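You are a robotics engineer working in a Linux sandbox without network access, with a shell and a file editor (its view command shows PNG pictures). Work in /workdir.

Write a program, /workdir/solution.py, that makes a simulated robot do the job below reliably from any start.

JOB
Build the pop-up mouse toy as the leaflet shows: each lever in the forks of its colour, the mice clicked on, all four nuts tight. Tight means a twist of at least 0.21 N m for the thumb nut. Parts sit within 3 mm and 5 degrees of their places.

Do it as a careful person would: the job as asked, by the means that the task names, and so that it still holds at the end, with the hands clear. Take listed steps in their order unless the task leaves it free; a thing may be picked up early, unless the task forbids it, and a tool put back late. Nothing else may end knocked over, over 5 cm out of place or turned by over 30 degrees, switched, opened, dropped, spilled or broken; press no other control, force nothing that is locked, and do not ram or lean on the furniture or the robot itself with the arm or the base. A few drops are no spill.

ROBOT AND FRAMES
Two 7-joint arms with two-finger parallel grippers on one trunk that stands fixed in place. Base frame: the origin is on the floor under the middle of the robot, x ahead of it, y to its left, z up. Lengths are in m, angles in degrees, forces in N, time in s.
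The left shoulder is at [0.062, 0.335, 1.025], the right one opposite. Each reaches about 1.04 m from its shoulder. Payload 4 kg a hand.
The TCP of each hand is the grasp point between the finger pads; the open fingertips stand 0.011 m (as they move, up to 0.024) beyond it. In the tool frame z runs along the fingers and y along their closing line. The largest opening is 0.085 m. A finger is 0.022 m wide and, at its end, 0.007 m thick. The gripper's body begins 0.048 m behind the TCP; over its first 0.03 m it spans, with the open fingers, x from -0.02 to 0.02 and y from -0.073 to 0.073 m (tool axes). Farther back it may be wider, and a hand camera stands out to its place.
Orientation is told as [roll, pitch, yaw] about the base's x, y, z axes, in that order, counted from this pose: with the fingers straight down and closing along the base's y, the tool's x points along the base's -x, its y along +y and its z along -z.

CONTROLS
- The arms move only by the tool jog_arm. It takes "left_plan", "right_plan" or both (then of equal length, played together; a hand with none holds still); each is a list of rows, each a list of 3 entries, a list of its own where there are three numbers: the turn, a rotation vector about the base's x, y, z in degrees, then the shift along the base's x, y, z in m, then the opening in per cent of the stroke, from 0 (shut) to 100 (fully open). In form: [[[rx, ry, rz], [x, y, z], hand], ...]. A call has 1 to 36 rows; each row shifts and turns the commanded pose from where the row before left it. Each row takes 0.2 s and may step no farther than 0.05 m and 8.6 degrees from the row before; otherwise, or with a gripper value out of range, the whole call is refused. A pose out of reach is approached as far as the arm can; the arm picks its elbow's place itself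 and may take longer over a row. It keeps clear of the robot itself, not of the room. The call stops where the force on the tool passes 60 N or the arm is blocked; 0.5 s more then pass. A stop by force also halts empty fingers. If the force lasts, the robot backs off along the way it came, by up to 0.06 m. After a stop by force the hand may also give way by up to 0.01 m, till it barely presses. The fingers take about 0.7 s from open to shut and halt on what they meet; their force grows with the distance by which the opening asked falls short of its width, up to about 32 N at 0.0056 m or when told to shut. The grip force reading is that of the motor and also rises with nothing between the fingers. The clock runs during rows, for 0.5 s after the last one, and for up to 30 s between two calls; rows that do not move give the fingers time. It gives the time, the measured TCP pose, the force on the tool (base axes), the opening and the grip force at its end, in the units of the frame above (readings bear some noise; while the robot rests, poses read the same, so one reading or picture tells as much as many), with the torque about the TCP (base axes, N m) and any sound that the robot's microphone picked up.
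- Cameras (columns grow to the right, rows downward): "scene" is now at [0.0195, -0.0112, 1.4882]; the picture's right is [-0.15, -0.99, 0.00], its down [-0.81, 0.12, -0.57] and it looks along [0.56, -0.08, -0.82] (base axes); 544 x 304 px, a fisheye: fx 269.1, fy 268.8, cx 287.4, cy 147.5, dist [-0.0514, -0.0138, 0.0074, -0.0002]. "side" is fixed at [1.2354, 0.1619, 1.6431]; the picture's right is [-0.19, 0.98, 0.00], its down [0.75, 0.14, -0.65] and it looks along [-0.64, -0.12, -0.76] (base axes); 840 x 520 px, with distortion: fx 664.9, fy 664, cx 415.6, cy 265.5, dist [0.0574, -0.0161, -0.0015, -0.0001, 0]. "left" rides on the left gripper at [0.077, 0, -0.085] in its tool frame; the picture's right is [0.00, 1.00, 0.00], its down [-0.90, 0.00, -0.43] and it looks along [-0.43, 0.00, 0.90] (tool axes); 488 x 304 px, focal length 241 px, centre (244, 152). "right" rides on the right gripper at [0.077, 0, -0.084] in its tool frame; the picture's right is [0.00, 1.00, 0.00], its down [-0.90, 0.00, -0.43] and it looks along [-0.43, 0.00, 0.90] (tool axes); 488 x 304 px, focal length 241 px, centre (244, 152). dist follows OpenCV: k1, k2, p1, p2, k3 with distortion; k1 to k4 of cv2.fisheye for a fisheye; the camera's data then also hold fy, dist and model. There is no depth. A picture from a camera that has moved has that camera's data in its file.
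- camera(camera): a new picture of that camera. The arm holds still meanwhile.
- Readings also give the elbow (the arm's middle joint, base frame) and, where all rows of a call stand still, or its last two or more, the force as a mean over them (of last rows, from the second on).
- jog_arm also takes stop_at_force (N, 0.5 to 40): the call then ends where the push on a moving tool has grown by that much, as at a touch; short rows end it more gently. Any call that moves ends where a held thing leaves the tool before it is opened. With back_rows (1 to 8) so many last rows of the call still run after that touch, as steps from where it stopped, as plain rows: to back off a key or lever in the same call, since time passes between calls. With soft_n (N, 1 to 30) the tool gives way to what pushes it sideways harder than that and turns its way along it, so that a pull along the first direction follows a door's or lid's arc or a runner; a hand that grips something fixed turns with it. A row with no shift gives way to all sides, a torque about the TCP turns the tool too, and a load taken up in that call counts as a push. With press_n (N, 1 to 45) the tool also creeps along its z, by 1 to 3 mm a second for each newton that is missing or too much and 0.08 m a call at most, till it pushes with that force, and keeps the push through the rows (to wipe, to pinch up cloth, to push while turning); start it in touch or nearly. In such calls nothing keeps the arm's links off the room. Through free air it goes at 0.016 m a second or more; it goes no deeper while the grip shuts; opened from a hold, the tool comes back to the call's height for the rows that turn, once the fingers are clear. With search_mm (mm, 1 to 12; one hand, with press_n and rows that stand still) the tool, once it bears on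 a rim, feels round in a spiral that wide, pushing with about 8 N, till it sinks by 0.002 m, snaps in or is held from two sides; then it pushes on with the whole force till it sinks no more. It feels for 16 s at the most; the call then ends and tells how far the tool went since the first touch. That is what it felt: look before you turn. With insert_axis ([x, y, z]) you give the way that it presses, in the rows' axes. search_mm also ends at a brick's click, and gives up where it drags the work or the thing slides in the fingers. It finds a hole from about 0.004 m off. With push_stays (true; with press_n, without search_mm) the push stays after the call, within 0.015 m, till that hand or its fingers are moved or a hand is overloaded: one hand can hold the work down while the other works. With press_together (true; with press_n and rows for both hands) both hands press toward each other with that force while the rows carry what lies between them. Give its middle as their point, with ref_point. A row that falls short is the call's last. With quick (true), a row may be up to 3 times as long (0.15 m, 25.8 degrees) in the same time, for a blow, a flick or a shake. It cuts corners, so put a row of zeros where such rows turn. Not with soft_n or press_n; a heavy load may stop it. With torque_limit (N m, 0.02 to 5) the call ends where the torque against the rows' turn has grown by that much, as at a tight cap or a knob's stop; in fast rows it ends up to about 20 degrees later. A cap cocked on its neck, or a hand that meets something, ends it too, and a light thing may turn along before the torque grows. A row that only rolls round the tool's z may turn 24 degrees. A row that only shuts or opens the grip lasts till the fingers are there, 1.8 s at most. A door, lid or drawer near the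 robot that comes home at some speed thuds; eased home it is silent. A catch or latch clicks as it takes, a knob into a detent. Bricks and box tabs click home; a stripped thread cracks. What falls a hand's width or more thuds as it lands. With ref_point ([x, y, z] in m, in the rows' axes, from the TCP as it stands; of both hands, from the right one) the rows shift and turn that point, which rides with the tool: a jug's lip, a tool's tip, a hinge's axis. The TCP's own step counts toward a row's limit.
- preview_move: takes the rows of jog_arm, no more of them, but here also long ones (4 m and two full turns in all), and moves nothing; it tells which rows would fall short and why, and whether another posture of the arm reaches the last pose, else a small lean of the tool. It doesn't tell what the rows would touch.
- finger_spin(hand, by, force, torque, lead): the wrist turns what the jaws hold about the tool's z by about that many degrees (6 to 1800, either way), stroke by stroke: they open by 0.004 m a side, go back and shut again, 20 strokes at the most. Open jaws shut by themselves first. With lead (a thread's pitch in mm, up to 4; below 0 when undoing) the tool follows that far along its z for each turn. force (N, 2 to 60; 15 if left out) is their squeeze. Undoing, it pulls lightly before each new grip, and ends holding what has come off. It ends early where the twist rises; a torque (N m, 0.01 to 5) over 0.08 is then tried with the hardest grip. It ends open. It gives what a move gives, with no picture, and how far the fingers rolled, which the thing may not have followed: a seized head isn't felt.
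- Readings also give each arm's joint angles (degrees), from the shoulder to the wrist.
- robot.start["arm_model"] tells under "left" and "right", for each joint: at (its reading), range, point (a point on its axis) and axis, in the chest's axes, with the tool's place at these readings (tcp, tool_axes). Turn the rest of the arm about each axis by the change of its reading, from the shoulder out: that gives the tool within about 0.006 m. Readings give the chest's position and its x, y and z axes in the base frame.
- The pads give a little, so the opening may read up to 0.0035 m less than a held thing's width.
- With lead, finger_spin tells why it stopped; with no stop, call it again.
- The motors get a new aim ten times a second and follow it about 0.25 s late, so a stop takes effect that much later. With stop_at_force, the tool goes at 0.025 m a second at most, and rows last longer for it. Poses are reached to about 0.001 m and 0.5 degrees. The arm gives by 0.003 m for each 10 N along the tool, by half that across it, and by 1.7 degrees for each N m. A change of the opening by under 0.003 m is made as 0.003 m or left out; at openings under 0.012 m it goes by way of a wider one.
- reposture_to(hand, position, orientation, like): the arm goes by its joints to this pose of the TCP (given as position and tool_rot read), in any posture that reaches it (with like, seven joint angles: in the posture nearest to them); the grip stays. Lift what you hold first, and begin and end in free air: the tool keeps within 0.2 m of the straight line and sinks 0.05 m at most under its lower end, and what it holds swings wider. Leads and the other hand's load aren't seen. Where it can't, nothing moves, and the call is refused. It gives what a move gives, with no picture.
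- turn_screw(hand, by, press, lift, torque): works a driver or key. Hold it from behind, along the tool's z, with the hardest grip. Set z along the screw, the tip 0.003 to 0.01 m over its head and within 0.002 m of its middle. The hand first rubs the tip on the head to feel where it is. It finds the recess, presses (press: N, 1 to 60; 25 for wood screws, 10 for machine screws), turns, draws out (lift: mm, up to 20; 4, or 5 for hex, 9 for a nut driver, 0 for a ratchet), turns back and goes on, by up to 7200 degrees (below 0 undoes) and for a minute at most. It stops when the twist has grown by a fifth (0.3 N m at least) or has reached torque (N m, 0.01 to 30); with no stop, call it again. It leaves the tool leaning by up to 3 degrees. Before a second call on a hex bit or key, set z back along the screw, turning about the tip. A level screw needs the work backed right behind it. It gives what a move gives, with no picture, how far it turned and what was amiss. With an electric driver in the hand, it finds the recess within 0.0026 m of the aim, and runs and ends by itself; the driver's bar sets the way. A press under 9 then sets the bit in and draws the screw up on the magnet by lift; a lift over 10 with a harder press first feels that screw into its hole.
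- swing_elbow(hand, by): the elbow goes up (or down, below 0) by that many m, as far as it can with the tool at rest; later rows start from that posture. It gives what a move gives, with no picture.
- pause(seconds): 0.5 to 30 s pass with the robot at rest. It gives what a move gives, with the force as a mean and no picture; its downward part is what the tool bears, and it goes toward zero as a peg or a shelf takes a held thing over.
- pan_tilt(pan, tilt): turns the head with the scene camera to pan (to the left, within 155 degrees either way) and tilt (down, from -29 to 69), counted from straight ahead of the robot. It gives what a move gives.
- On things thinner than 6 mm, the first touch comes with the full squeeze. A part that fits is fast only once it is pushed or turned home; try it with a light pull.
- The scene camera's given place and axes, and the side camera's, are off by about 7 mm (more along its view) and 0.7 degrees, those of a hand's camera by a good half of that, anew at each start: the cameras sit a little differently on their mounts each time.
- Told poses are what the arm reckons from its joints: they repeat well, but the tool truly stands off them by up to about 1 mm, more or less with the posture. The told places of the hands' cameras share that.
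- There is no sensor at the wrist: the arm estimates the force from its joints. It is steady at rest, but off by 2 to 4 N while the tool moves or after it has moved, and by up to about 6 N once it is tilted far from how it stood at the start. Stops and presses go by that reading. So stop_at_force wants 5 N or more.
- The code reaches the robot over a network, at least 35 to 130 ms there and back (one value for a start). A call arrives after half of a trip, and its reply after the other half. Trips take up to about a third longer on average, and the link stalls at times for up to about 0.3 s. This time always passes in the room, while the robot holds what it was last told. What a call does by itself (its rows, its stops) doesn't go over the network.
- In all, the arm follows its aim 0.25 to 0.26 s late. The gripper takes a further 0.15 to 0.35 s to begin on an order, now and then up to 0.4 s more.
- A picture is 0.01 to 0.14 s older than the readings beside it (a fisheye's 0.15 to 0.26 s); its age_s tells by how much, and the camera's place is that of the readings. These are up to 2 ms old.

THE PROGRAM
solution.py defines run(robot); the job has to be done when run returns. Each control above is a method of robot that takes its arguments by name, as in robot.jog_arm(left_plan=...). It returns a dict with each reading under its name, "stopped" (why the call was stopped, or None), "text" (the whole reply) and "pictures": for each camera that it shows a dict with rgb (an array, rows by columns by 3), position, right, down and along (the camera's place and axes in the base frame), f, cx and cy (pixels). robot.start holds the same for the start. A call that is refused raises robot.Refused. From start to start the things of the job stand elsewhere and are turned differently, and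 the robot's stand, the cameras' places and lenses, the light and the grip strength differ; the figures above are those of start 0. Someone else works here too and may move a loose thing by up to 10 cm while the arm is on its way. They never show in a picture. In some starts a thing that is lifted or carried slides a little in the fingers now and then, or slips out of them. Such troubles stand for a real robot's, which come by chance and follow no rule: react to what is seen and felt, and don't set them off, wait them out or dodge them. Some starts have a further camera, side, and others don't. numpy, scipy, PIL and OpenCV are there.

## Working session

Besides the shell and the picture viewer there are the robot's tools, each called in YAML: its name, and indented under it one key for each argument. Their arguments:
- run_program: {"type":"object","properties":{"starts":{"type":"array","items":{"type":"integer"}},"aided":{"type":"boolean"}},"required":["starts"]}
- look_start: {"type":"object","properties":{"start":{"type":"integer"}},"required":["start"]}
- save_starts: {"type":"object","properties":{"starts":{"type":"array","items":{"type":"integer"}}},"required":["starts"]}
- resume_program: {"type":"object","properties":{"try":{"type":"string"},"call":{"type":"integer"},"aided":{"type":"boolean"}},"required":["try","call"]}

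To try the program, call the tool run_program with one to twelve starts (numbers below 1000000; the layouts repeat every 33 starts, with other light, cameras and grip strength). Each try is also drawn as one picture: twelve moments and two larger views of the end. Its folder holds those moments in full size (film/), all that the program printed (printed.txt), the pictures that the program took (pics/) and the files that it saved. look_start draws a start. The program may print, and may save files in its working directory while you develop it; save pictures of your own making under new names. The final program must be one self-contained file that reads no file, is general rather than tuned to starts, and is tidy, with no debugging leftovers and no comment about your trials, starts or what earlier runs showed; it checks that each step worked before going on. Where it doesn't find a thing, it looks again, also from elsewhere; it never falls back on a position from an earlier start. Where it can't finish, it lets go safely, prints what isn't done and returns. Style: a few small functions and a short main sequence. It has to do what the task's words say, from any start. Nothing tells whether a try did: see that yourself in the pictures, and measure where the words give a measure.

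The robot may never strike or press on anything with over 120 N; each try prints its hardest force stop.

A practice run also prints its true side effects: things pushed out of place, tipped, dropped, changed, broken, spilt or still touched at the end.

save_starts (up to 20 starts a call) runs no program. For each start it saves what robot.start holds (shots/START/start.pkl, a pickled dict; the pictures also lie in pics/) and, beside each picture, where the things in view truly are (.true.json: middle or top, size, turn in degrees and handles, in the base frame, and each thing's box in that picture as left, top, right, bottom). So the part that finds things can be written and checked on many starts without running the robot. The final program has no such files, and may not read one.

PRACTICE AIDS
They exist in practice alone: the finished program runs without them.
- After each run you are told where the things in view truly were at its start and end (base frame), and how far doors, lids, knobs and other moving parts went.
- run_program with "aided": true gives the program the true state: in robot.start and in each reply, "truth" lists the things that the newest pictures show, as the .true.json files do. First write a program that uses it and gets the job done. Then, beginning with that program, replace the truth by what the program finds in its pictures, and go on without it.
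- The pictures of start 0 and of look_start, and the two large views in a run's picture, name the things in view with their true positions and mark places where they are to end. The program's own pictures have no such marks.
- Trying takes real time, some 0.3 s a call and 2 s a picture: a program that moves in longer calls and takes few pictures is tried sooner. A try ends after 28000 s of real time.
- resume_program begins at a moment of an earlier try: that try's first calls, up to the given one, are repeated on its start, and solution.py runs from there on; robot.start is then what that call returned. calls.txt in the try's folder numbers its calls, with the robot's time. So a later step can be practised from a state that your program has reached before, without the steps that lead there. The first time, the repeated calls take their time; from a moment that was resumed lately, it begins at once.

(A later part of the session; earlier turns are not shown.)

```bash
cd /workdir && cat dev/measure.py && cat dev/fing.py && cat dev/ba.py && cat dev/ortho.py && cat dev/tab.py && cat runs/007_start99/printed.txt | head -80
```

```text
import sys; sys.path[:0]=['/workdir/dev','/workdir/src']
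from a_geom import *
import ba, pickle
from scipy.optimize import least_squares
def tensor(rgb):
    I=cv2.resize(rgb.astype(np.float32),None,fx=2,fy=2,interpolation=cv2.INTER_CUBIC); I=cv2.GaussianBlur(I,(0,0),1.0)
    gx,gy=cv2.Sobel(I,-1,1,0)/4,cv2.Sobel(I,-1,0,1)/4
    return np.dstack([(gx*gx).mean(2),(gx*gy).mean(2),(gy*gy).mean(2)])
def search(c,q,n,r):
    if 'J' not in c: c['J']=tensor(c['rgb'])
    s=np.arange(-r-1,r+1.01,.25); p=((q[:,None]+s[:,None]*n[:,None])*2+.5).astype(np.float32)
    J=cv2.remap(c['J'],p[...,0],p[...,1],cv2.INTER_LINEAR)
    gn=J[...,0]*n[:,:1]**2+2*J[...,1]*n[:,:1]*n[:,1:]+J[...,2]*n[:,1:]**2
    g=np.sqrt(np.maximum(gn-1.5*(J[...,0]+J[...,2]-gn),0))
    pk=(g[:,1:-1]>g[:,:-2])&(g[:,1:-1]>=g[:,2:])
    sc=pk*g[:,1:-1]/(g[:,1:-1]+10)*np.exp(-.5*(s[1:-1]/r*1.3)**2)
    k=sc.argmax(1)+1; i=np.arange(len(q))
    a,b,d=g[i,k-1],g[i,k],g[i,k+1]
    off=s[k]+.25*np.clip(.5*(a-d)/(a-2*b+d-1e-6),-1,1)
    return off,(sc.max(1)>0)*b**2/(b**2+36)
FING=Shape(*[('k',box((-13,13),(s*41.5,s*58),(-30,12))) for s in(1,-1)],*[('k',box((-20,20),(s*46,s*75),(-60,-20))) for s in(1,-1)])
def measure(make,dims,items,cal,free,rounds=(5,4,3,2,2,1.5,1.5),freecal=False,fixpose=(),show=None):
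    # items: list of (pose, views); a pose may be 'tool'
    names=[k for k in dims if k in free or free=='all']
    def unpack(v):
        d=dict(dims); d.update(zip(names,v[:len(names)])); v=v[len(names):]
        Ts=[]
        for i,(T,_) in enumerate(items):
            w=v[6*i:6*i+6]; D=np.eye(4); D[:3,:3]=Rotation.from_rotvec(w[3:],degrees=True).as_matrix(); D[:3,3]=w[:3]*MM; Ts.append(None if T is None else T@D)
        w=v[-6:]
        return d,Ts,cal+np.r_[w[:3]*MM,np.radians(w[3:])]
    v=np.r_[[dims[k] for k in names],np.zeros(6*len(items)+6)].astype(float); v0=v.copy()
    pw=np.r_[np.full(len(names),.3),np.tile([1e3 if k in fixpose else .1 for k in range(6)],len(items)),np.full(6,.01 if freecal else 1e3)]
    def tool(c): T=np.eye(4); T[:3,:3]=c['tR']; T[:3,3]=c['tp']; return T
    for r in rounds:
        d,Ts,x=unpack(v); S=Shape(*make(d)); obs=[]
        for i,(T0,views) in enumerate(items):
            for c in views:
                T=tool(c) if T0 is None else Ts[i]
                eye=ba.cam(c,x)[1]; k=S.edges(moved(inv(T),eye)); P=moved(T,S.point[k])
                q=ba.proj(c,x,P); t=ba.proj(c,x,P+S.along[k]@T[:3,:3].T*1e-4)-q
                ok=(q>4).all(1)&(q<[483,299]).all(1)&(P[:,2]>.7505)
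                if T0 is not None: ok&=~FING.hides(moved(inv(tool(c)),eye),moved(inv(tool(c)),P))
                if ok.sum()<5: continue
                k,q,t=k[ok],q[ok],unit(t[ok]); n=t[:,::-1]*[1,-1]
                off,w=search(c,q,n,r); obs.append((i,c,k,q+off[:,None]*n,n,w,q,off))
        ofs=np.cumsum([0]+[len(p) for _,p in S.solids])[S.solid]
        def res(v):
            d,Ts,x=unpack(v); V=np.vstack([p for _,p in make(d)])
            a,b=V[ofs+S.ends[:,0].astype(int)],V[ofs+S.ends[:,1].astype(int)]; Pm=a+S.ends[:,2:]*(b-a)
            return np.concatenate([((ba.proj(c,x,moved(tool(c) if Ts[i] is None else Ts[i],Pm[k]))-q)*n).sum(1)*w for i,c,k,q,n,w,_,_ in obs]+[(v-v0)*pw*.1])
        v=least_squares(res,v,loss='cauchy',f_scale=r/4,max_nfev=6,diff_step=None).x
    d,Ts,x=unpack(v)
    print({k:round(float(d[k]),2) for k in names}); print('med res',np.median(np.abs(res(v))).round(3),'cal',np.round(x[:3]*1000,2),np.degrees(x[3:]).round(2))
    for T in Ts:
        if T is not None: print(np.round(T[:3,3]*1000,1),Rotation.from_matrix(T[:3,:3]).as_euler('xyz',degrees=True).round(2))
    if show:
        ims=[]
        for i,c,k,qq,n,w,q,off in [obs[j] for j in show[0]]:
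            z=show[1]; lo=np.maximum(q.min(0)-6,0).astype(int); hi=(q.max(0)+6).astype(int)
            I=cv2.resize(c['rgb'][lo[1]:hi[1],lo[0]:hi[0],::-1],None,fx=z,fy=z,interpolation=cv2.INTER_CUBIC)
            for p,o,ww in zip((q-lo+.5)*z,off,w): cv2.circle(I,(int(p[0]),int(p[1])),1,(0,255,0) if abs(o)<.6 and ww>.3 else (0,0,255),-1)
            ims.append(I)
        return d,Ts,x,ims
    return d,Ts,x
from measure import *
from base import rpy
from ortho import stack
np.set_printoptions(suppress=True,linewidth=200)
def toolcam(c,R,p):
    d=dict(c); d['position']=R.T@(np.array(c['position'])-p)
    for k in('right','down','along'): d[k]=R.T@np.array(c[k])
    return d
V=[]
for s in range(33):
    st=pickle.load(open(f'shots/{s}/start.pkl','rb'))
    for n in('left','right'): V.append(toolcam(st['pictures'][n],rpy(*st[n+'_tool_rot']),np.array(st[n+'_position']))); V[-1]['id']=(s,n)
segs=[((548,53),(595,53),'x',10),((607,68),(625,155),'y',-42.55),((620,195),(505,448),'y',-42.55),((573,63),(431,286),'x',11),((533,64),(372,284),'x',11),((376,292),(422,292),'x',11),
 ((475,108),(428,157),'x',8),((405,192),(325,292),'x',8),((300,305),(258,321),'x',15),((250,326),(205,366),'x',15),((185,379),(112,400),'x',12),((70,372),(20,371),'x',18)]
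x2=np.load('dev/cal2b.npy'); c=V[4]
E=[]
for a,b,ax,v in segs:
    for q in(a,b):
        p,d=ba.ray(c,x2,[(q[0]+.5)/4-.5,(q[1]+.5)/4-.5+180]); k='xyz'.index(ax); E.append((p+d*(v*MM-p[k])/d[k])/MM)
E0=np.array(E).reshape(-1,2,3); E=E0.copy()
t=np.linspace(0,1,7)[:,None,None]
def pts(E):
    P=(E[:,0]*(1-t)+E[:,1]*t).reshape(-1,3); T=np.tile(E[:,1]-E[:,0],(7,1)); m=np.array([1,-1,1])
    return np.vstack([P,P*m])*MM,unit(np.vstack([T,T*m]))
def cal(w): return np.r_[w[:3]*MM,np.radians(w[3:])]
def pn(c,w,P,T):
    q=ba.proj(c,cal(w),P); tt=unit(ba.proj(c,cal(w),P+T*1e-4)-q); return q,tt[:,::-1]*[1,-1]
W=np.zeros((66,6)); P,T=pts(E)
for i,c in enumerate(V):
    c['rgb']=(np.sqrt(np.minimum(c['rgb'].max(2),130)/130)*255)[...,None].repeat(3,2); c['J']=tensor(c['rgb']); G=cv2.GaussianBlur(c['J'],(0,0),2)
    g=np.array(list(product(np.arange(-8,8.1,.8),np.arange(-8,8.1,.8),np.arange(-9,9.1,1.5))))
    R,p=ba.cam(c); Q=((P-p)@R)[None]-g[:,None]*MM; q=((Q[...,:2]/Q[...,2:]*c['f']+[243.5,151.5])*2+.5).astype(np.float32)
    n=pn(c,W[i],P,T)[1]; J=cv2.remap(G,q[...,0],q[...,1],cv2.INTER_LINEAR)
    gn=J[...,0]*n[:,0]**2+2*J[...,1]*n[:,0]*n[:,1]+J[...,2]*n[:,1]**2; gg=np.sqrt(np.maximum(gn-1.5*(J[...,0]+J[...,2]-gn),0))
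    W[i,:3]=g[(gg/(gg+15)).mean(1).argmax()]
for r in(3,2,2,1.5,1.5):
    P,T=pts(E); obs=[]
    for i,c in enumerate(V):
        q,n=pn(c,W[i],P,T); off,w=search(c,q,n,r); w=w*(q>2).all(1)*(q<[485,301]).all(1); obs.append((q+off[:,None]*n,n,w))
    pe=np.full(E.shape,1/4.); pe[1:3,:,1]=30; pe[3:6,:,0]=3
    def res(v):
        E=v[:E0.size].reshape(E0.shape); W=v[E0.size:].reshape(-1,6); P,_=pts(E); o=[]
        for c,w,(q,n,ww) in zip(V,W,obs):
            e=((ba.proj(c,cal(w),P)-q)*n).sum(1); o.append(e*ww/np.sqrt(1+(e/(r/4))**2)/.35)
        return np.concatenate(o+[((E-E0)*pe).ravel(),(W/[2.5,2.5,2.5,.3,.3,.3]).ravel()])
    v=np.r_[E.ravel(),W.ravel()]
    for it in range(3):
        r0=res(v); J=np.zeros((len(r0),len(v)))
        for j in range(E0.size): u=v.copy(); u[j]+=1e-3; J[:,j]=(res(u)-r0)/1e-3
        own=np.r_[np.repeat(np.arange(66),len(P)),np.full(E0.size,-1),np.repeat(np.arange(66),6)]
        for k in range(6):
            u=v.copy(); u[E0.size+k::6]+=1e-3; d=(res(u)-r0)/1e-3
            for i in range(66): J[own==i,E0.size+6*i+k]=d[own==i]
        v=v-np.linalg.solve(J.T@J,J.T@r0)
    E=v[:E0.size].reshape(E0.shape); W=v[E0.size:].reshape(-1,6)
e=res(v)[:66*len(P)].reshape(66,2,7,-1)*.35
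print('seg rms',np.sqrt((e**2).mean((0,1,2))).round(2)); print('img rms',np.sqrt((e**2).mean((1,2,3))).round(2))
print(np.round(E.reshape(-1,6),2).tolist()); print('mean L',W[::2].mean(0).round(2),'R',W[1::2].mean(0).round(2),'sd',W.std(0).round(2)); print(W[4:6].round(2),W[:2].round(2))
np.save('dev/fingW.npy',W); np.save('dev/fingE.npy',E)
import pickle,numpy as np,cv2,itertools
from scipy.spatial.transform import Rotation as Rot
from scipy.optimize import least_squares
def cam(c,x=np.zeros(6)):
    R=np.array([c['right'],c['down'],c['along']]).T; u,_,v=np.linalg.svd(R); R=u@v
    return R@Rot.from_rotvec(x[3:]).as_matrix(), np.array(c['position'])+R@x[:3]
def proj(c,x,P):
    R,p=cam(c,x); q=(np.asarray(P)-p)@R
    return q[...,:2]/q[...,2:]*c['f']+[c['cx']-.5,c['cy']-.5]
def ray(c,x,q):
    R,p=cam(c,x); q=np.asarray(q,float)
    d=np.concatenate([(q-[c['cx']-.5,c['cy']-.5])/c['f'],np.ones(q.shape[:-1]+(1,))],-1)@R.T
    return p,d
def rect(c,x,z,x0,x1,y0,y1,mm=0.25):
    # picture up = +x, left = +y
    X,Y=np.meshgrid(np.arange(x1,x0,-mm/1000),np.arange(y1,y0,-mm/1000),indexing='ij')
    q=proj(c,x,np.dstack([X,Y,np.full_like(X,z)])).astype(np.float32)
    return cv2.remap(c['rgb'],q[...,0],q[...,1],cv2.INTER_CUBIC)
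if __name__=='__main__':
    S=[c for c in pickle.load(open('runs/005_start2/shots.pkl','rb')) if c['arm']=='left']
    z0=np.zeros(6)
    obs=[]
    # paw blobs
    for i,c in enumerate(S):
        for k,y in enumerate((.319,.383,.447)):
            I=rect(c,z0,.778,.52,.58,y-.03,y+.03).astype(float)
            g=I.min(2) if k<2 else 255-I.min(2)
            q=proj(c,z0,[.548,y,.778]); R,p=cam(c)
            d=np.array([.548,y,.778])-p
            if np.linalg.norm(d)>.26 or -d[2]/np.linalg.norm(d)<.5 or not(10<q[0]<478 and 10<q[1]<294): continue
            t=(np.percentile(g[80:160,80:160],97)+np.percentile(g[80:160,80:160],10))/2
            n,lab,st,ce=cv2.connectedComponentsWithStats((g>t).astype(np.uint8))
            b=[j for j in range(1,n) if 150<st[j,4]<2500 and st[j,4]>.65*st[j,2]*st[j,3] and np.linalg.norm(ce[j]-120)<75]
            if len(b)!=5: continue
            big=max(b,key=lambda j:st[j,4]); b=[big]+sorted([j for j in b if j!=big],key=lambda j:ce[j,0])
            for m,j in enumerate(b):
                P=[.58-ce[j,1]/4000,y+.03-ce[j,0]/4000,.778]
                obs.append((i,k*5+m,proj(c,z0,P),P))
    print(len(obs),sorted(set(o[0] for o in obs)))
    P0=np.array([np.mean([o[3] for o in obs if o[1]==k],0) for k in range(15)])
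    def res(v):
        P=v[6:].reshape(-1,3)
        return np.concatenate([proj(S[i],v[:6],P[k])-q for i,k,q,_ in obs])
    r=least_squares(res,np.r_[z0,P0.ravel()],loss='soft_l1',f_scale=.5,x_scale=.001)
    print('rms',res(r.x).std(),'cal',r.x[:3]*1000,np.degrees(r.x[3:6]))
    print(np.round(r.x[6:].reshape(-1,3)*1000,1))
    e=res(r.x).reshape(-1,2)
    for i in sorted(set(o[0] for o in obs)): print(i,np.round(np.mean([e[j] for j,o in enumerate(obs) if o[0]==i],0),2),end=' ')
    np.save('dev/cal2.npy',r.x[:6])
import sys; sys.path.insert(0,'/workdir/dev')
from ba import *
def ortho(c,x,o,a,b,ra,rb,mm=0.2,grid=10):
    # plane through o; picture right = a, up = b; ranges in mm
    A,B=np.meshgrid(np.arange(ra[0],ra[1],mm),np.arange(rb[1],rb[0],-mm))
    P=np.array(o)+(A[...,None]*np.array(a)+B[...,None]*np.array(b))/1000
    q=proj(c,x,P).astype(np.float32)
    I=cv2.remap(c['rgb'],q[...,0],q[...,1],cv2.INTER_CUBIC)[...,::-1].copy(); J=I.copy()
    for v in range(int(np.ceil(ra[0]/grid))*grid,int(ra[1]),grid):
        k=int(round((v-ra[0])/mm)); cv2.line(J,(k,0),(k,9999),(255,0,255),1); cv2.putText(I,str(v),(k+1,10),0,.35,(0,0,0),1)
    for v in range(int(np.ceil(rb[0]/grid))*grid,int(rb[1]),grid):
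        k=int(round((rb[1]-v)/mm)); cv2.line(J,(0,k),(9999,k),(255,0,255),1); cv2.putText(I,str(v),(1,k-1),0,.35,(0,0,0),1)
    return cv2.addWeighted(I,.7,J,.3,0)
def stack(rows):
    R=[]
    for r in rows:
        h=max(i.shape[0] for i in r); R.append(np.hstack([np.pad(i,((0,h-i.shape[0]),(0,4),(0,0))) for i in r]))
    w=max(i.shape[1] for i in R)
    return np.vstack([np.pad(i,((0,4),(0,w-i.shape[1]),(0,0))) for i in R])
import json,glob,sys
def truth(s):
    T={}
    for f in glob.glob(f'/workdir/shots/{s}/pics/*.true.json'):
        for t in json.load(open(f))['things']:
            T[(t['name'],tuple(t['centre']))]=t
    return [T[k] for k in sorted(T)]
if __name__=='__main__':
  for s in map(int,sys.argv[1:]):
    print('--',s, [f.split('_')[-1][:-10] for f in glob.glob(f'/workdir/shots/{s}/pics/*.true.json')])
    for t in truth(s):
        ex={k:v for k,v in t.items() if k not in('name','centre','size','yaw','tilt','foot_top_z','box')}
        print('  ',t['name'][:9],*t['centre'],t['yaw'],t['tilt'],ex or '')
{'stopped': None, 'text': 'left hand would fall short: row 2 (row 2: joint 4 at its end (1 is at the shoulder); short by 0.36 m and 0.0 degrees; no clear posture reaches the last pose from here)', 'left hand would fall short': 'row 2 (row 2: joint 4 at its end (1 is at the shoulder); short by 0.36 m and 0.0 degrees; no clear posture reaches the last pose from here)', 'truth': [{'name': 'toy base', 'centre': [0.7, 0.004, 0.795], 'size': [0.24, 0.138, 0.09], 'yaw': -87.0, 'tilt': 0, 'foot_top_z': [0.75, 0.84]}, {'name': 'red paddle lever', 'centre': [0.704, 0.283, 0.78], 'size': [0.034, 0.142, 0.032], 'yaw': -90.0, 'tilt': 0, 'foot_top_z': [0.764, 0.796]}, {'name': 'green paddle lever', 'centre': [0.743, 0.46, 0.776], 'size': [0.034, 0.142, 0.032], 'yaw':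 -33.0, 'tilt': 10, 'foot_top_z': [0.749, 0.804]}, {'name': 'blue paddle lever', 'centre': [0.704, 0.219, 0.78], 'size': [0.034, 0.142, 0.032], 'yaw': -90.0, 'tilt': 0, 'foot_top_z': [0.764, 0.796]}, {'name': 'white paddle lever', 'centre': [0.704, 0.347, 0.78], 'size': [0.034, 0.142, 0.032], 'yaw': -90.0, 'tilt': 0, 'foot_top_z': [0.764, 0.796]}, {'name': 'wooden spacer', 'centre': [0.611, -0.499, 0.778], 'size': [0.02, 0.02, 0.056], 'yaw': -15.0, 'tilt': 0, 'foot_top_z': [0.75, 0.806]}, {'name': 'wooden spacer', 'centre': [0.64, -0.263, 0.783], 'size': [0.02, 0.02, 0.056], 'yaw': -90.0, 'tilt': 0, 'foot_top_z': [0.755, 0.811]}, {'name': 'wooden spacer', 'centre': [0.64, -0.327, 0.783], 'size': [0.02, 0.02, 0.056], 'yaw': -90.0, 'tilt': 0, 'foot_top_z': [0.755, 0.811]}, {'name': 'wooden spacer', 'centre': [0.505, -0.015, 0.778], 'size': [0.02, 0.02, 0.056], 'yaw': -124.0, 'tilt': 0, 'foot_top_z': [0.75, 0.806]}, {'name': 'cheese board', 'centre': [0.735, -0.295, 0.775], 'size': [0.24, 0.096, 0.008], 'yaw': -90.0, 'tilt': 0, 'foot_top_z': [0.771, 0.779]}, {'name': 'mouse head', 'centre': [0.597, 0.251, 0.766], 'size': [0.022, 0.022, 0.027], 'yaw': -108.0, 'tilt': 90, 'foot_top_z': [0.755, 0.777]}, {'name': 'mouse head', 'centre': [0.57, 0.347, 0.768], 'size': [0.022, 0.022, 0.027], 'yaw': -90.0, 'tilt': 0, 'foot_top_z': [0.755, 0.782]}, {'name': 'mouse head', 'centre': [0.482, 0.368, 0.76], 'size': [0.022, 0.022, 0.027], 'yaw': -138.0, 'tilt': 103, 'foot_top_z': [0.744, 0.776]}, {'name': 'mouse head', 'centre': [0.622, 0.526, 0.76], 'size': [0.022, 0.022, 0.027], 'yaw': 87.0, 'tilt': 103, 'foot_top_z': [0.744, 0.776]}, {'name': 'thumb nut', 'centre': [0.563, -0.302, 0.762], 'size': [0.029, 0.029, 0.015], 'yaw': -141.0, 'tilt': 0, 'foot_top_z': [0.755, 0.77]}, {'name': 'thumb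 nut', 'centre': [0.561, -0.074, 0.757], 'size': [0.029, 0.029, 0.015], 'yaw': 21.0, 'tilt': 0, 'foot_top_z': [0.75, 0.765]}], 'pictures': {}}
{'stopped': None, 'text': 'every row is in reach', 'every row is in reach': '', 'truth': [{'name': 'toy base', 'centre': [0.7, 0.004, 0.795], 'size': [0.24, 0.138, 0.09], 'yaw': -87.0, 'tilt': 0, 'foot_top_z': [0.75, 0.84]}, {'name': 'red paddle lever', 'centre': [0.704, 0.283, 0.78], 'size': [0.034, 0.142, 0.032], 'yaw': -90.0, 'tilt': 0, 'foot_top_z': [0.764, 0.796]}, {'name': 'green paddle lever', 'centre': [0.743, 0.46, 0.776], 'size': [0.034, 0.142, 0.032], 'yaw': -33.0, 'tilt': 10, 'foot_top_z': [0.749, 0.804]}, {'name': 'blue paddle lever', 'centre': [0.704, 0.219, 0.78], 'size': [0.034, 0.142, 0.032], 'yaw': -90.0, 'tilt': 0, 'foot_top_z': [0.764, 0.796]}, {'name': 'white paddle lever', 'centre': [0.704, 0.347, 0.78], 'size': [0.034, 0.142, 0.032], 'yaw': -90.0, 'tilt': 0, 'foot_top_z': [0.764, 0.796]}, {'name': 'wooden spacer', 'centre': [0.611, -0.499, 0.778], 'size': [0.02, 0.02, 0.056], 'yaw': -15.0, 'tilt': 0, 'foot_top_z': [0.75, 0.806]}, {'name': 'wooden spacer', 'centre': [0.64, -0.263, 0.783], 'size': [0.02, 0.02, 0.056], 'yaw': -90.0, 'tilt': 0, 'foot_top_z': [0.755, 0.811]}, {'name': 'wooden spacer', 'centre': [0.64, -0.327, 0.783], 'size': [0.02, 0.02, 0.056], 'yaw': -90.0, 'tilt': 0, 'foot_top_z': [0.755, 0.811]}, {'name': 'wooden spacer', 'centre': [0.505, -0.015, 0.778], 'size': [0.02, 0.02, 0.056], 'yaw': -124.0, 'tilt': 0, 'foot_top_z': [0.75, 0.806]}, {'name': 'cheese board', 'centre': [0.735, -0.295, 0.775], 'size': [0.24, 0.096, 0.008], 'yaw': -90.0, 'tilt': 0, 'foot_top_z': [0.771, 0.779]}, {'name': 'mouse head', 'centre': [0.597, 0.251, 0.766], 'size': [0.022, 0.022, 0.027], 'yaw': -108.0, 'tilt': 90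, 'foot_top_z': [0.755, 0.777]}, {'name': 'mouse head', 'centre': [0.57, 0.347, 0.768], 'size': [0.022, 0.022, 0.027], 'yaw': -90.0, 'tilt': 0, 'foot_top_z': [0.755, 0.782]}, {'name': 'mouse head', 'centre': [0.482, 0.368, 0.76], 'size': [0.022, 0.022, 0.027], 'yaw': -138.0, 'tilt': 103, 'foot_top_z': [0.744, 0.776]}, {'name': 'mouse head', 'centre': [0.622, 0.526, 0.76], 'size': [0.022, 0.022, 0.027], 'yaw': 87.0, 'tilt': 103, 'foot_top_z': [0.744, 0.776]}, {'name': 'thumb nut', 'centre': [0.563, -0.302, 0.762], 'size': [0.029, 0.029, 0.015], 'yaw': -141.0, 'tilt': 0, 'foot_top_z': [0.755, 0.77]}, {'name': 'thumb nut', 'centre': [0.561, -0.074, 0.757], 'size': [0.029, 0.029, 0.015], 'yaw': 21.0, 'tilt': 0, 'foot_top_z': [0.75, 0.765]}], 'pictures': {}}
left 16.4 [ 0.6 -0.1  0.7] [ 0.2  0.2 -0.1] [-37.0, 8.4, -4.2, 118.8, -22.9, 33.8, 50.1]
left 18.6 [ 0.6 -0.3  0.3] [ 0.1  0.2 -0.1] [20.5, 2.2, 10.2, 125.9, 8.4, 27.8, -16.7]
left 20.8 [ 0.1 -0.9 -0.1] [ 0.4  0.1 -0.1] [53.3, 16.1, 9.0, 108.5, 23.7, 40.1, -60.9]
left 22.7 [ 0.9  0.4 -0.2] [ 0.4  0.2 -0.1] [31.1, 38.7, 4.3, 70.3, 11.8, 49.7, -33.9]
left 24.8 [-0.2 -0.6  0.7] [ 0.4 -0.  -0.1] [4.9, 30.0, -1.6, 86.2, 5.7, 39.2, -9.5]
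left 26.9 [ 0.7 -0.1 -0. ] [ 0.5  0.1 -0. ] [-24.7, 33.7, -9.4, 80.2, -2.8, 42.5, 19.9]
left 28.8 [ 0.1 -0.2  0.6] [ 0.4 -0.2 -0.1] [-25.6, 17.4, -6.1, 94.5, 2.3, 67.9, 19.0]
right 30.4 [-0.3  0.   1.1] [-0.2 -0.4  0.1] [-34.1, 8.0, -0.6, 119.5, -25.1, 33.5, 52.4]
right 32.6 [0.1 0.8 0.7] [-0.2 -0.4  0.1] [15.2, 2.1, 4.3, 126.3, 10.2, 27.1, -18.8]
right 34.8 [-0.7  0.6  0.4] [-0.2 -0.3  0.1] [54.0, 15.8, 9.6, 109.1, 24.2, 39.6, -61.7]
right 36.8 [-0.4 -0.2 -0.2] [-0.2 -0.2  0.1] [31.4, 38.3, 4.6, 71.2, 11.9, 48.8, -34.3]
right 38.9 [-0.3  0.   1.1] [-0.1 -0.4  0. ] [4.7, 29.7, -1.7, 86.7, 5.5, 38.5, -9.4]
right 40.9 [-0.8  0.4  0.7] [-0.1 -0.3  0.1] [-25.2, 33.4, -9.8, 80.9, -3.3, 41.9, 20.2]
right 42.6 [-0.5  0.5  1.4] [-0.1 -0.7 -0.1] [-26.2, 17.1, -6.4, 94.8, 1.8, 67.5, 19.2]
left 45.6 [1.1 0.6 0. ] [ 0.2 -0.1 -0.1] [14.2, 29.5, -12.1, 90.3, 7.0, 61.0, -28.1]
right 49.4 [0.3 0.4 0.5] [-0.4  0.  -0. ] [-6.8, 37.5, -16.2, 105.5, -66.8, 55.6, -46.6]
left 53.5 [ 0.3 -0.4 -0.6] [-0.1  0.  -0.2] [28.0, 28.6, 9.0, 91.1, -5.1, 60.6, -107.3]
left 56.0 [ 0.4 -0.4 -0.4] [-0.1  0.  -0.2] [28.0, 28.6, 9.0, 91.1, -5.1, 60.6, -107.3]
```

```bash
cd /workdir && cat dev/m1.py dev/m2.py && ls runs runs/008_start100 runs/008_start100/pics | head -80 && cat dev/mont.py
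```

```text
from measure import *
from ortho import stack
S=pickle.load(open('runs/005_start2/shots.pkl','rb')); x=np.load('dev/cal2.npy')
def base(d):
    g=lambda k:d[k]
    s=[('w',box((-69,69),(-120,120),(0,g('ph')))),('w',box((g('r0'),g('r1')),(-g('rl'),g('rl')),(g('ph'),g('rh')))),('w',box((g('f0'),g('f1')),(-g('fl'),g('fl')),(g('ph'),g('fh'))))]
    for u,v in product((g('s0'),g('s1')),(-g('sv'),g('sv'))): s.append(('m',lathe([(g('sr'),g('ph')),(g('sr'),g('sh'))],(u,v,0))))
    for c,k in product((-1.5,-.5,.5,1.5),(-1,1)):
        ys=(c*g('pitch')+k*g('yi'),c*g('pitch')+k*g('yo')); u=g('u')
        s.append(('c',box((u-g('hl'),u+g('hl')),ys,(g('ph'),g('nb')))))
        for e in(-1,1):
            s.append(('c',np.array([(u+e*a,y,z) for y in ys for a,z in[(g('hl'),g('nb')),(g('hl'),g('top')),(g('fw'),g('top')),(g('nw'),g('fz')),(g('nw'),g('nb'))]])*MM))
    return s
D=dict(ph=12,r0=16,r1=28,rl=85,rh=26,f0=-68,f1=-62,fl=85,fh=20,s0=-18.5,s1=49.5,sv=104,sr=4,sh=89,pitch=44,yi=7.5,yo=14,u=-43,hl=11,nb=28,top=41,fw=7,nw=3.3,fz=36)
d,Ts,x2,ims=measure(base,D,[(pose([.57,.1015,.75],z=-3),S[:10])],x,[k for k in D if k!="ph"],freecal=True,show=([5,7,8],2))
def lever(d):
    g=lambda k:d[k]
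    s=[('w',box((g('b0'),g('b1')),(-g('bw'),g('bw')),(-g('bh'),g('bh')))),('c',box((g('p0'),g('p1')),(-g('pw'),g('pw')),(g('bh'),g('pt')))),
       ('w',lathe([(g('pr'),-g('pl')),(g('pr'),g('pl'))],sides=12,x=90)),('w',lathe([(g('or'),g('bh')),(g('or'),g('oh'))],(g('ou'),0,0))),
       ('w',lathe([(g('gr'),g('oh')),(g('gr'),g('gz')),(g('gt'),g('gh'))],(g('ou'),0,0)))]
    s+=[('p',spot(g('a0'),(g('a1'),0,g('pt'))))]+[('p',spot(g('t0'),(u,k*v,g('pt')))) for k in(1,-1) for u,v in[(g('t1'),g('t2')),(g('t3'),g('t4'))]]
    return s
D={'b0':-63,'b1':79,'bw':6,'bh':5,'p0':-63,'p1':-33,'pw':17,'pt':9,'pr':3,'pl':13,'or':6,'oh':17,'ou':65,'gr':3.5,'gz':25,'gt':2.4,'gh':27,'a0':5.8,'a1':-52,'t0':3,'t1':-46.5,'t2':9.1,'t3':-41,'t4':3.4}
d,Ts,_,ims2=measure(lever,D,[(pose([.596,y,.769]),S[10:15]) for y in(.3182,.3823,.4465)],x2,'all',show=([5,6,8,9,13],3))
np.save('dev/cal2b.npy',x2)
cv2.imwrite('/tmp/a.png',stack([ims[:2],[ims[2]]+ims2[:1],ims2[1:4]]))
from measure import *
from ortho import stack
S=pickle.load(open('runs/005_start2/shots.pkl','rb')); x=np.load('dev/cal2b.npy')
def board(d):
    g=lambda k:d[k]
    return [('y',box((-g('w'),g('w')),(-g('l'),g('l')),(-8,0)))]+[('h',spot(g('R'),(g('o'),k*g('p'),0))) for k in(-1.5,-.5,.5,1.5)]+[('h',spot(g('r'),(a*g('a'),b*g('b'),0))) for a in(1,-1) for b in(1,-1)]
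d,Ts,xr,ims=measure(board,dict(w=48,l=120,R=17,o=0,p=46,r=4.7,a=34,b=104),[(pose([.635,-.195,.779]),S[22:26])],np.array([.002,-.004,0,0,0,0]),'all',rounds=(10,8,6,4,3,2,2,1.5),freecal=True,show=([0],2))
def spacer(d):
    g=lambda k:d[k]
    return [('w',lathe([(g('r'),-g('h')),(g('r'),0)])),('h',spot(g('i'),(0,0,0)))]
d,Ts,_,ims2=measure(spacer,dict(r=10,h=56,i=5),[(pose([.54,-.227,.811]),S[26:28]+S[29:31]),(pose([.474,-.288,.811]),S[26:31])],xr,'all',show=([1],3))
def mouse(d):
    g=lambda k:d[k]
    s=[('g',lathe([(g('r'),0),(g('r'),10),(g('r14'),14),(g('r18'),18),(g('r22'),22),(g('r25'),25)])),('p',ball(g('nr'),(0,0,g('nz')))),('h',spot(g('sr'),(0,0,0),x=180))]
    for k in(1,-1):
        s+=[('p',lathe([(g('er'),-g('et')),(g('er'),g('et'))],(g('eu'),k*g('ev'),g('ez')),12,z=-k*g('ea'),y=90)),('k',ball(g('yr'),(g('yu'),k*g('yv'),g('yz'))))]
    return s
D=dict(r=11,r14=10.3,r18=8.7,r22=5.8,r25=2.8,nr=2.3,nz=26,sr=5.3,er=4.7,et=1,eu=4,ev=7.5,ez=19.5,ea=18,yr=1.3,yu=-7.3,yv=4,yz=18)
best=None
d,Ts,_,ims3=measure(mouse,D,[(pose([.4695,.447,.755]),S[15:21])],x,'all',show=([0,1,2,3],5))
def finger(d):
    g=lambda k:d[k]
    return [('k',np.array([(a*xx,k*y,z) for a in(1,-1) for xx,y,z in[(11,g('yo'),g('z0')),(11,g('yo'),g('z1')),(g('xw'),42.55,g('z0')),(g('xw'),42.55,g('z1')-g('c')),(g('xw')-g('c'),42.55,g('z1')),(11,g('ym'),g('z0')),(11,g('ym'),g('z1'))]])*MM) for k in(1,-1)]
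d,Ts,_,ims4=measure(finger,dict(yo=50,z0=-26.5,z1=11,xw=10.5,c=1.5,ym=43.7),[(None,S[:12])],x,'all',show=([0],4))
d,Ts,_,ims5=measure(finger,dict(yo=50,z0=-26.5,z1=11,xw=10.5,c=1.5,ym=43.7),[(None,S[22:])],xr,'all',show=([0],4))
cv2.imwrite('/tmp/a.png',stack([ims+ims2+ims3,ims4,ims5]))
runs:
002_start1
004_start0
005_start2
006_start30
007_start99
008_start100
008_start101
008_start104
008_start107
008_start110
008_start119
008_start122
008_start123
008_start125
008_start128
008_start129
008_start131

runs/008_start100:
calls.txt
film
film.png
pics
printed.txt
shots.pkl
solution.py

runs/008_start100/pics:
000_left.json
000_left.png
000_right.json
000_right.png
000_scene.json
000_scene.png
000_side.json
000_side.png
006_left.json
006_left.png
008_left.json
008_left.png
011_left.json
011_left.png
013_left.json
013_left.png
015_left.json
015_left.png
018_left.json
018_left.png
020_left.json
020_left.png
022_left.json
022_left.png
025_left.json
025_left.png
029_right.json
029_right.png
031_right.json
031_right.png
033_right.json
033_right.png
036_right.json
036_right.png
038_right.json
038_right.png
040_right.json
040_right.png
043_right.json
043_right.png
045_right.json
045_right.png
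047_right.json
047_right.png
import sys,cv2,numpy as np
out=sys.argv[1]; s=float(sys.argv[2]); c=int(sys.argv[3]); fs=sys.argv[4:]
ims=[cv2.resize(cv2.imread(f),None,fx=s,fy=s,interpolation=cv2.INTER_CUBIC if s>=1 else cv2.INTER_AREA) for f in fs]
h=max(i.shape[0] for i in ims); w=max(i.shape[1] for i in ims)
r=(len(ims)+c-1)//c
M=np.zeros((r*h,c*w,3),np.uint8)
for k,i in enumerate(ims):
    i=i.copy(); cv2.putText(i,'/'.join(fs[k].split('/')[-3::2])[-28:] if len(set(f.rsplit('/',1)[0] for f in fs))>1 else fs[k].split('/')[-1],(3,12),0,0.4,(0,0,255),1)
    M[k//c*h:k//c*h+i.shape[0],k%c*w:k%c*w+i.shape[1]]=i
cv2.imwrite(out,M)
```

View /workdir/start0/pics/000_side.png

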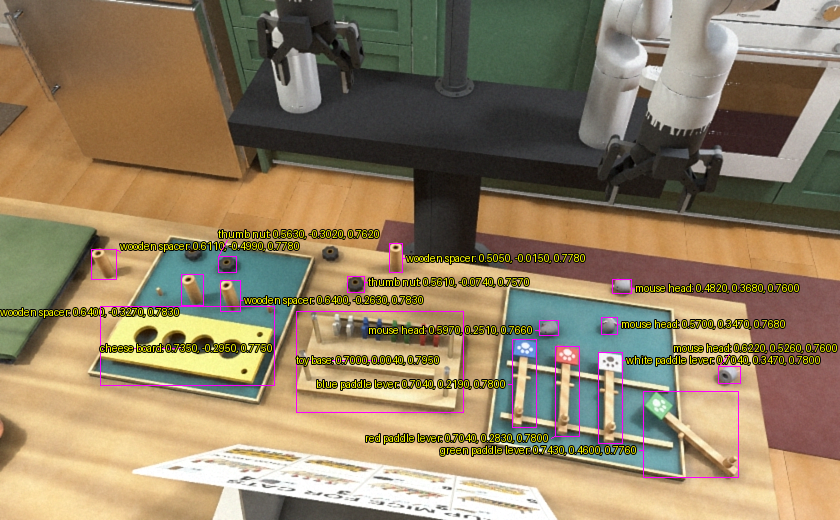

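```bash
cd /workdir && python dev/mont.py /tmp/a.png 1 3 runs/008_start100/pics/0{25,22,20,13,15,18,11,08,06}_left.png && python dev/mont.py /tmp/b.png 1 3 runs/008_start100/pics/0{47,45,43,36,38,40,33,31,29}_right.png; python dev/tab.py 1; cat runs/008_start100/calls.txt | head -20
```

```text
-- 1 ['side', 'scene', 'right', 'left']
   blue padd 0.754 0.269 0.78 -90.0 0 
   cheese bo 0.785 -0.245 0.775 -90.0 0 
   green pad 0.738 0.523 0.773 118.0 12 
   mouse hea 0.546 0.321 0.76 -120.0 103 
   mouse hea 0.587 0.197 0.761 106.0 90 
   mouse hea 0.617 0.476 0.765 -146.0 103 
   mouse hea 0.62 0.397 0.768 -90.0 0 
   red paddl 0.754 0.333 0.78 -90.0 0 
   thumb nut 0.565 0.047 0.757 -77.0 0 
   thumb nut 0.615 -0.027 0.757 -178.0 0 
   toy base 0.759 0.074 0.795 -99.0 0 
   white pad 0.754 0.397 0.78 -90.0 0 
   wooden sp 0.542 -0.189 0.778 16.0 0 
   wooden sp 0.546 -0.065 0.759 23.0 90 
   wooden sp 0.69 -0.277 0.783 -90.0 0 
   wooden sp 0.69 -0.213 0.783 -90.0 0 
1 7.4 s reposture_to
2 14.4 s reposture_to
3 16.1 s jog_arm
4 16.2 s camera
5 18.3 s jog_arm
6 18.4 s camera
7 20.6 s jog_arm
8 20.7 s camera
9 22.3 s jog_arm
10 22.4 s camera
11 24.4 s jog_arm
12 24.5 s camera
13 26.5 s jog_arm
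14 26.7 s camera
15 28.3 s jog_arm
16 28.4 s camera
17 30.4 s jog_arm
18 30.5 s camera
19 33.1 s jog_arm
20 33.3 s camera
```

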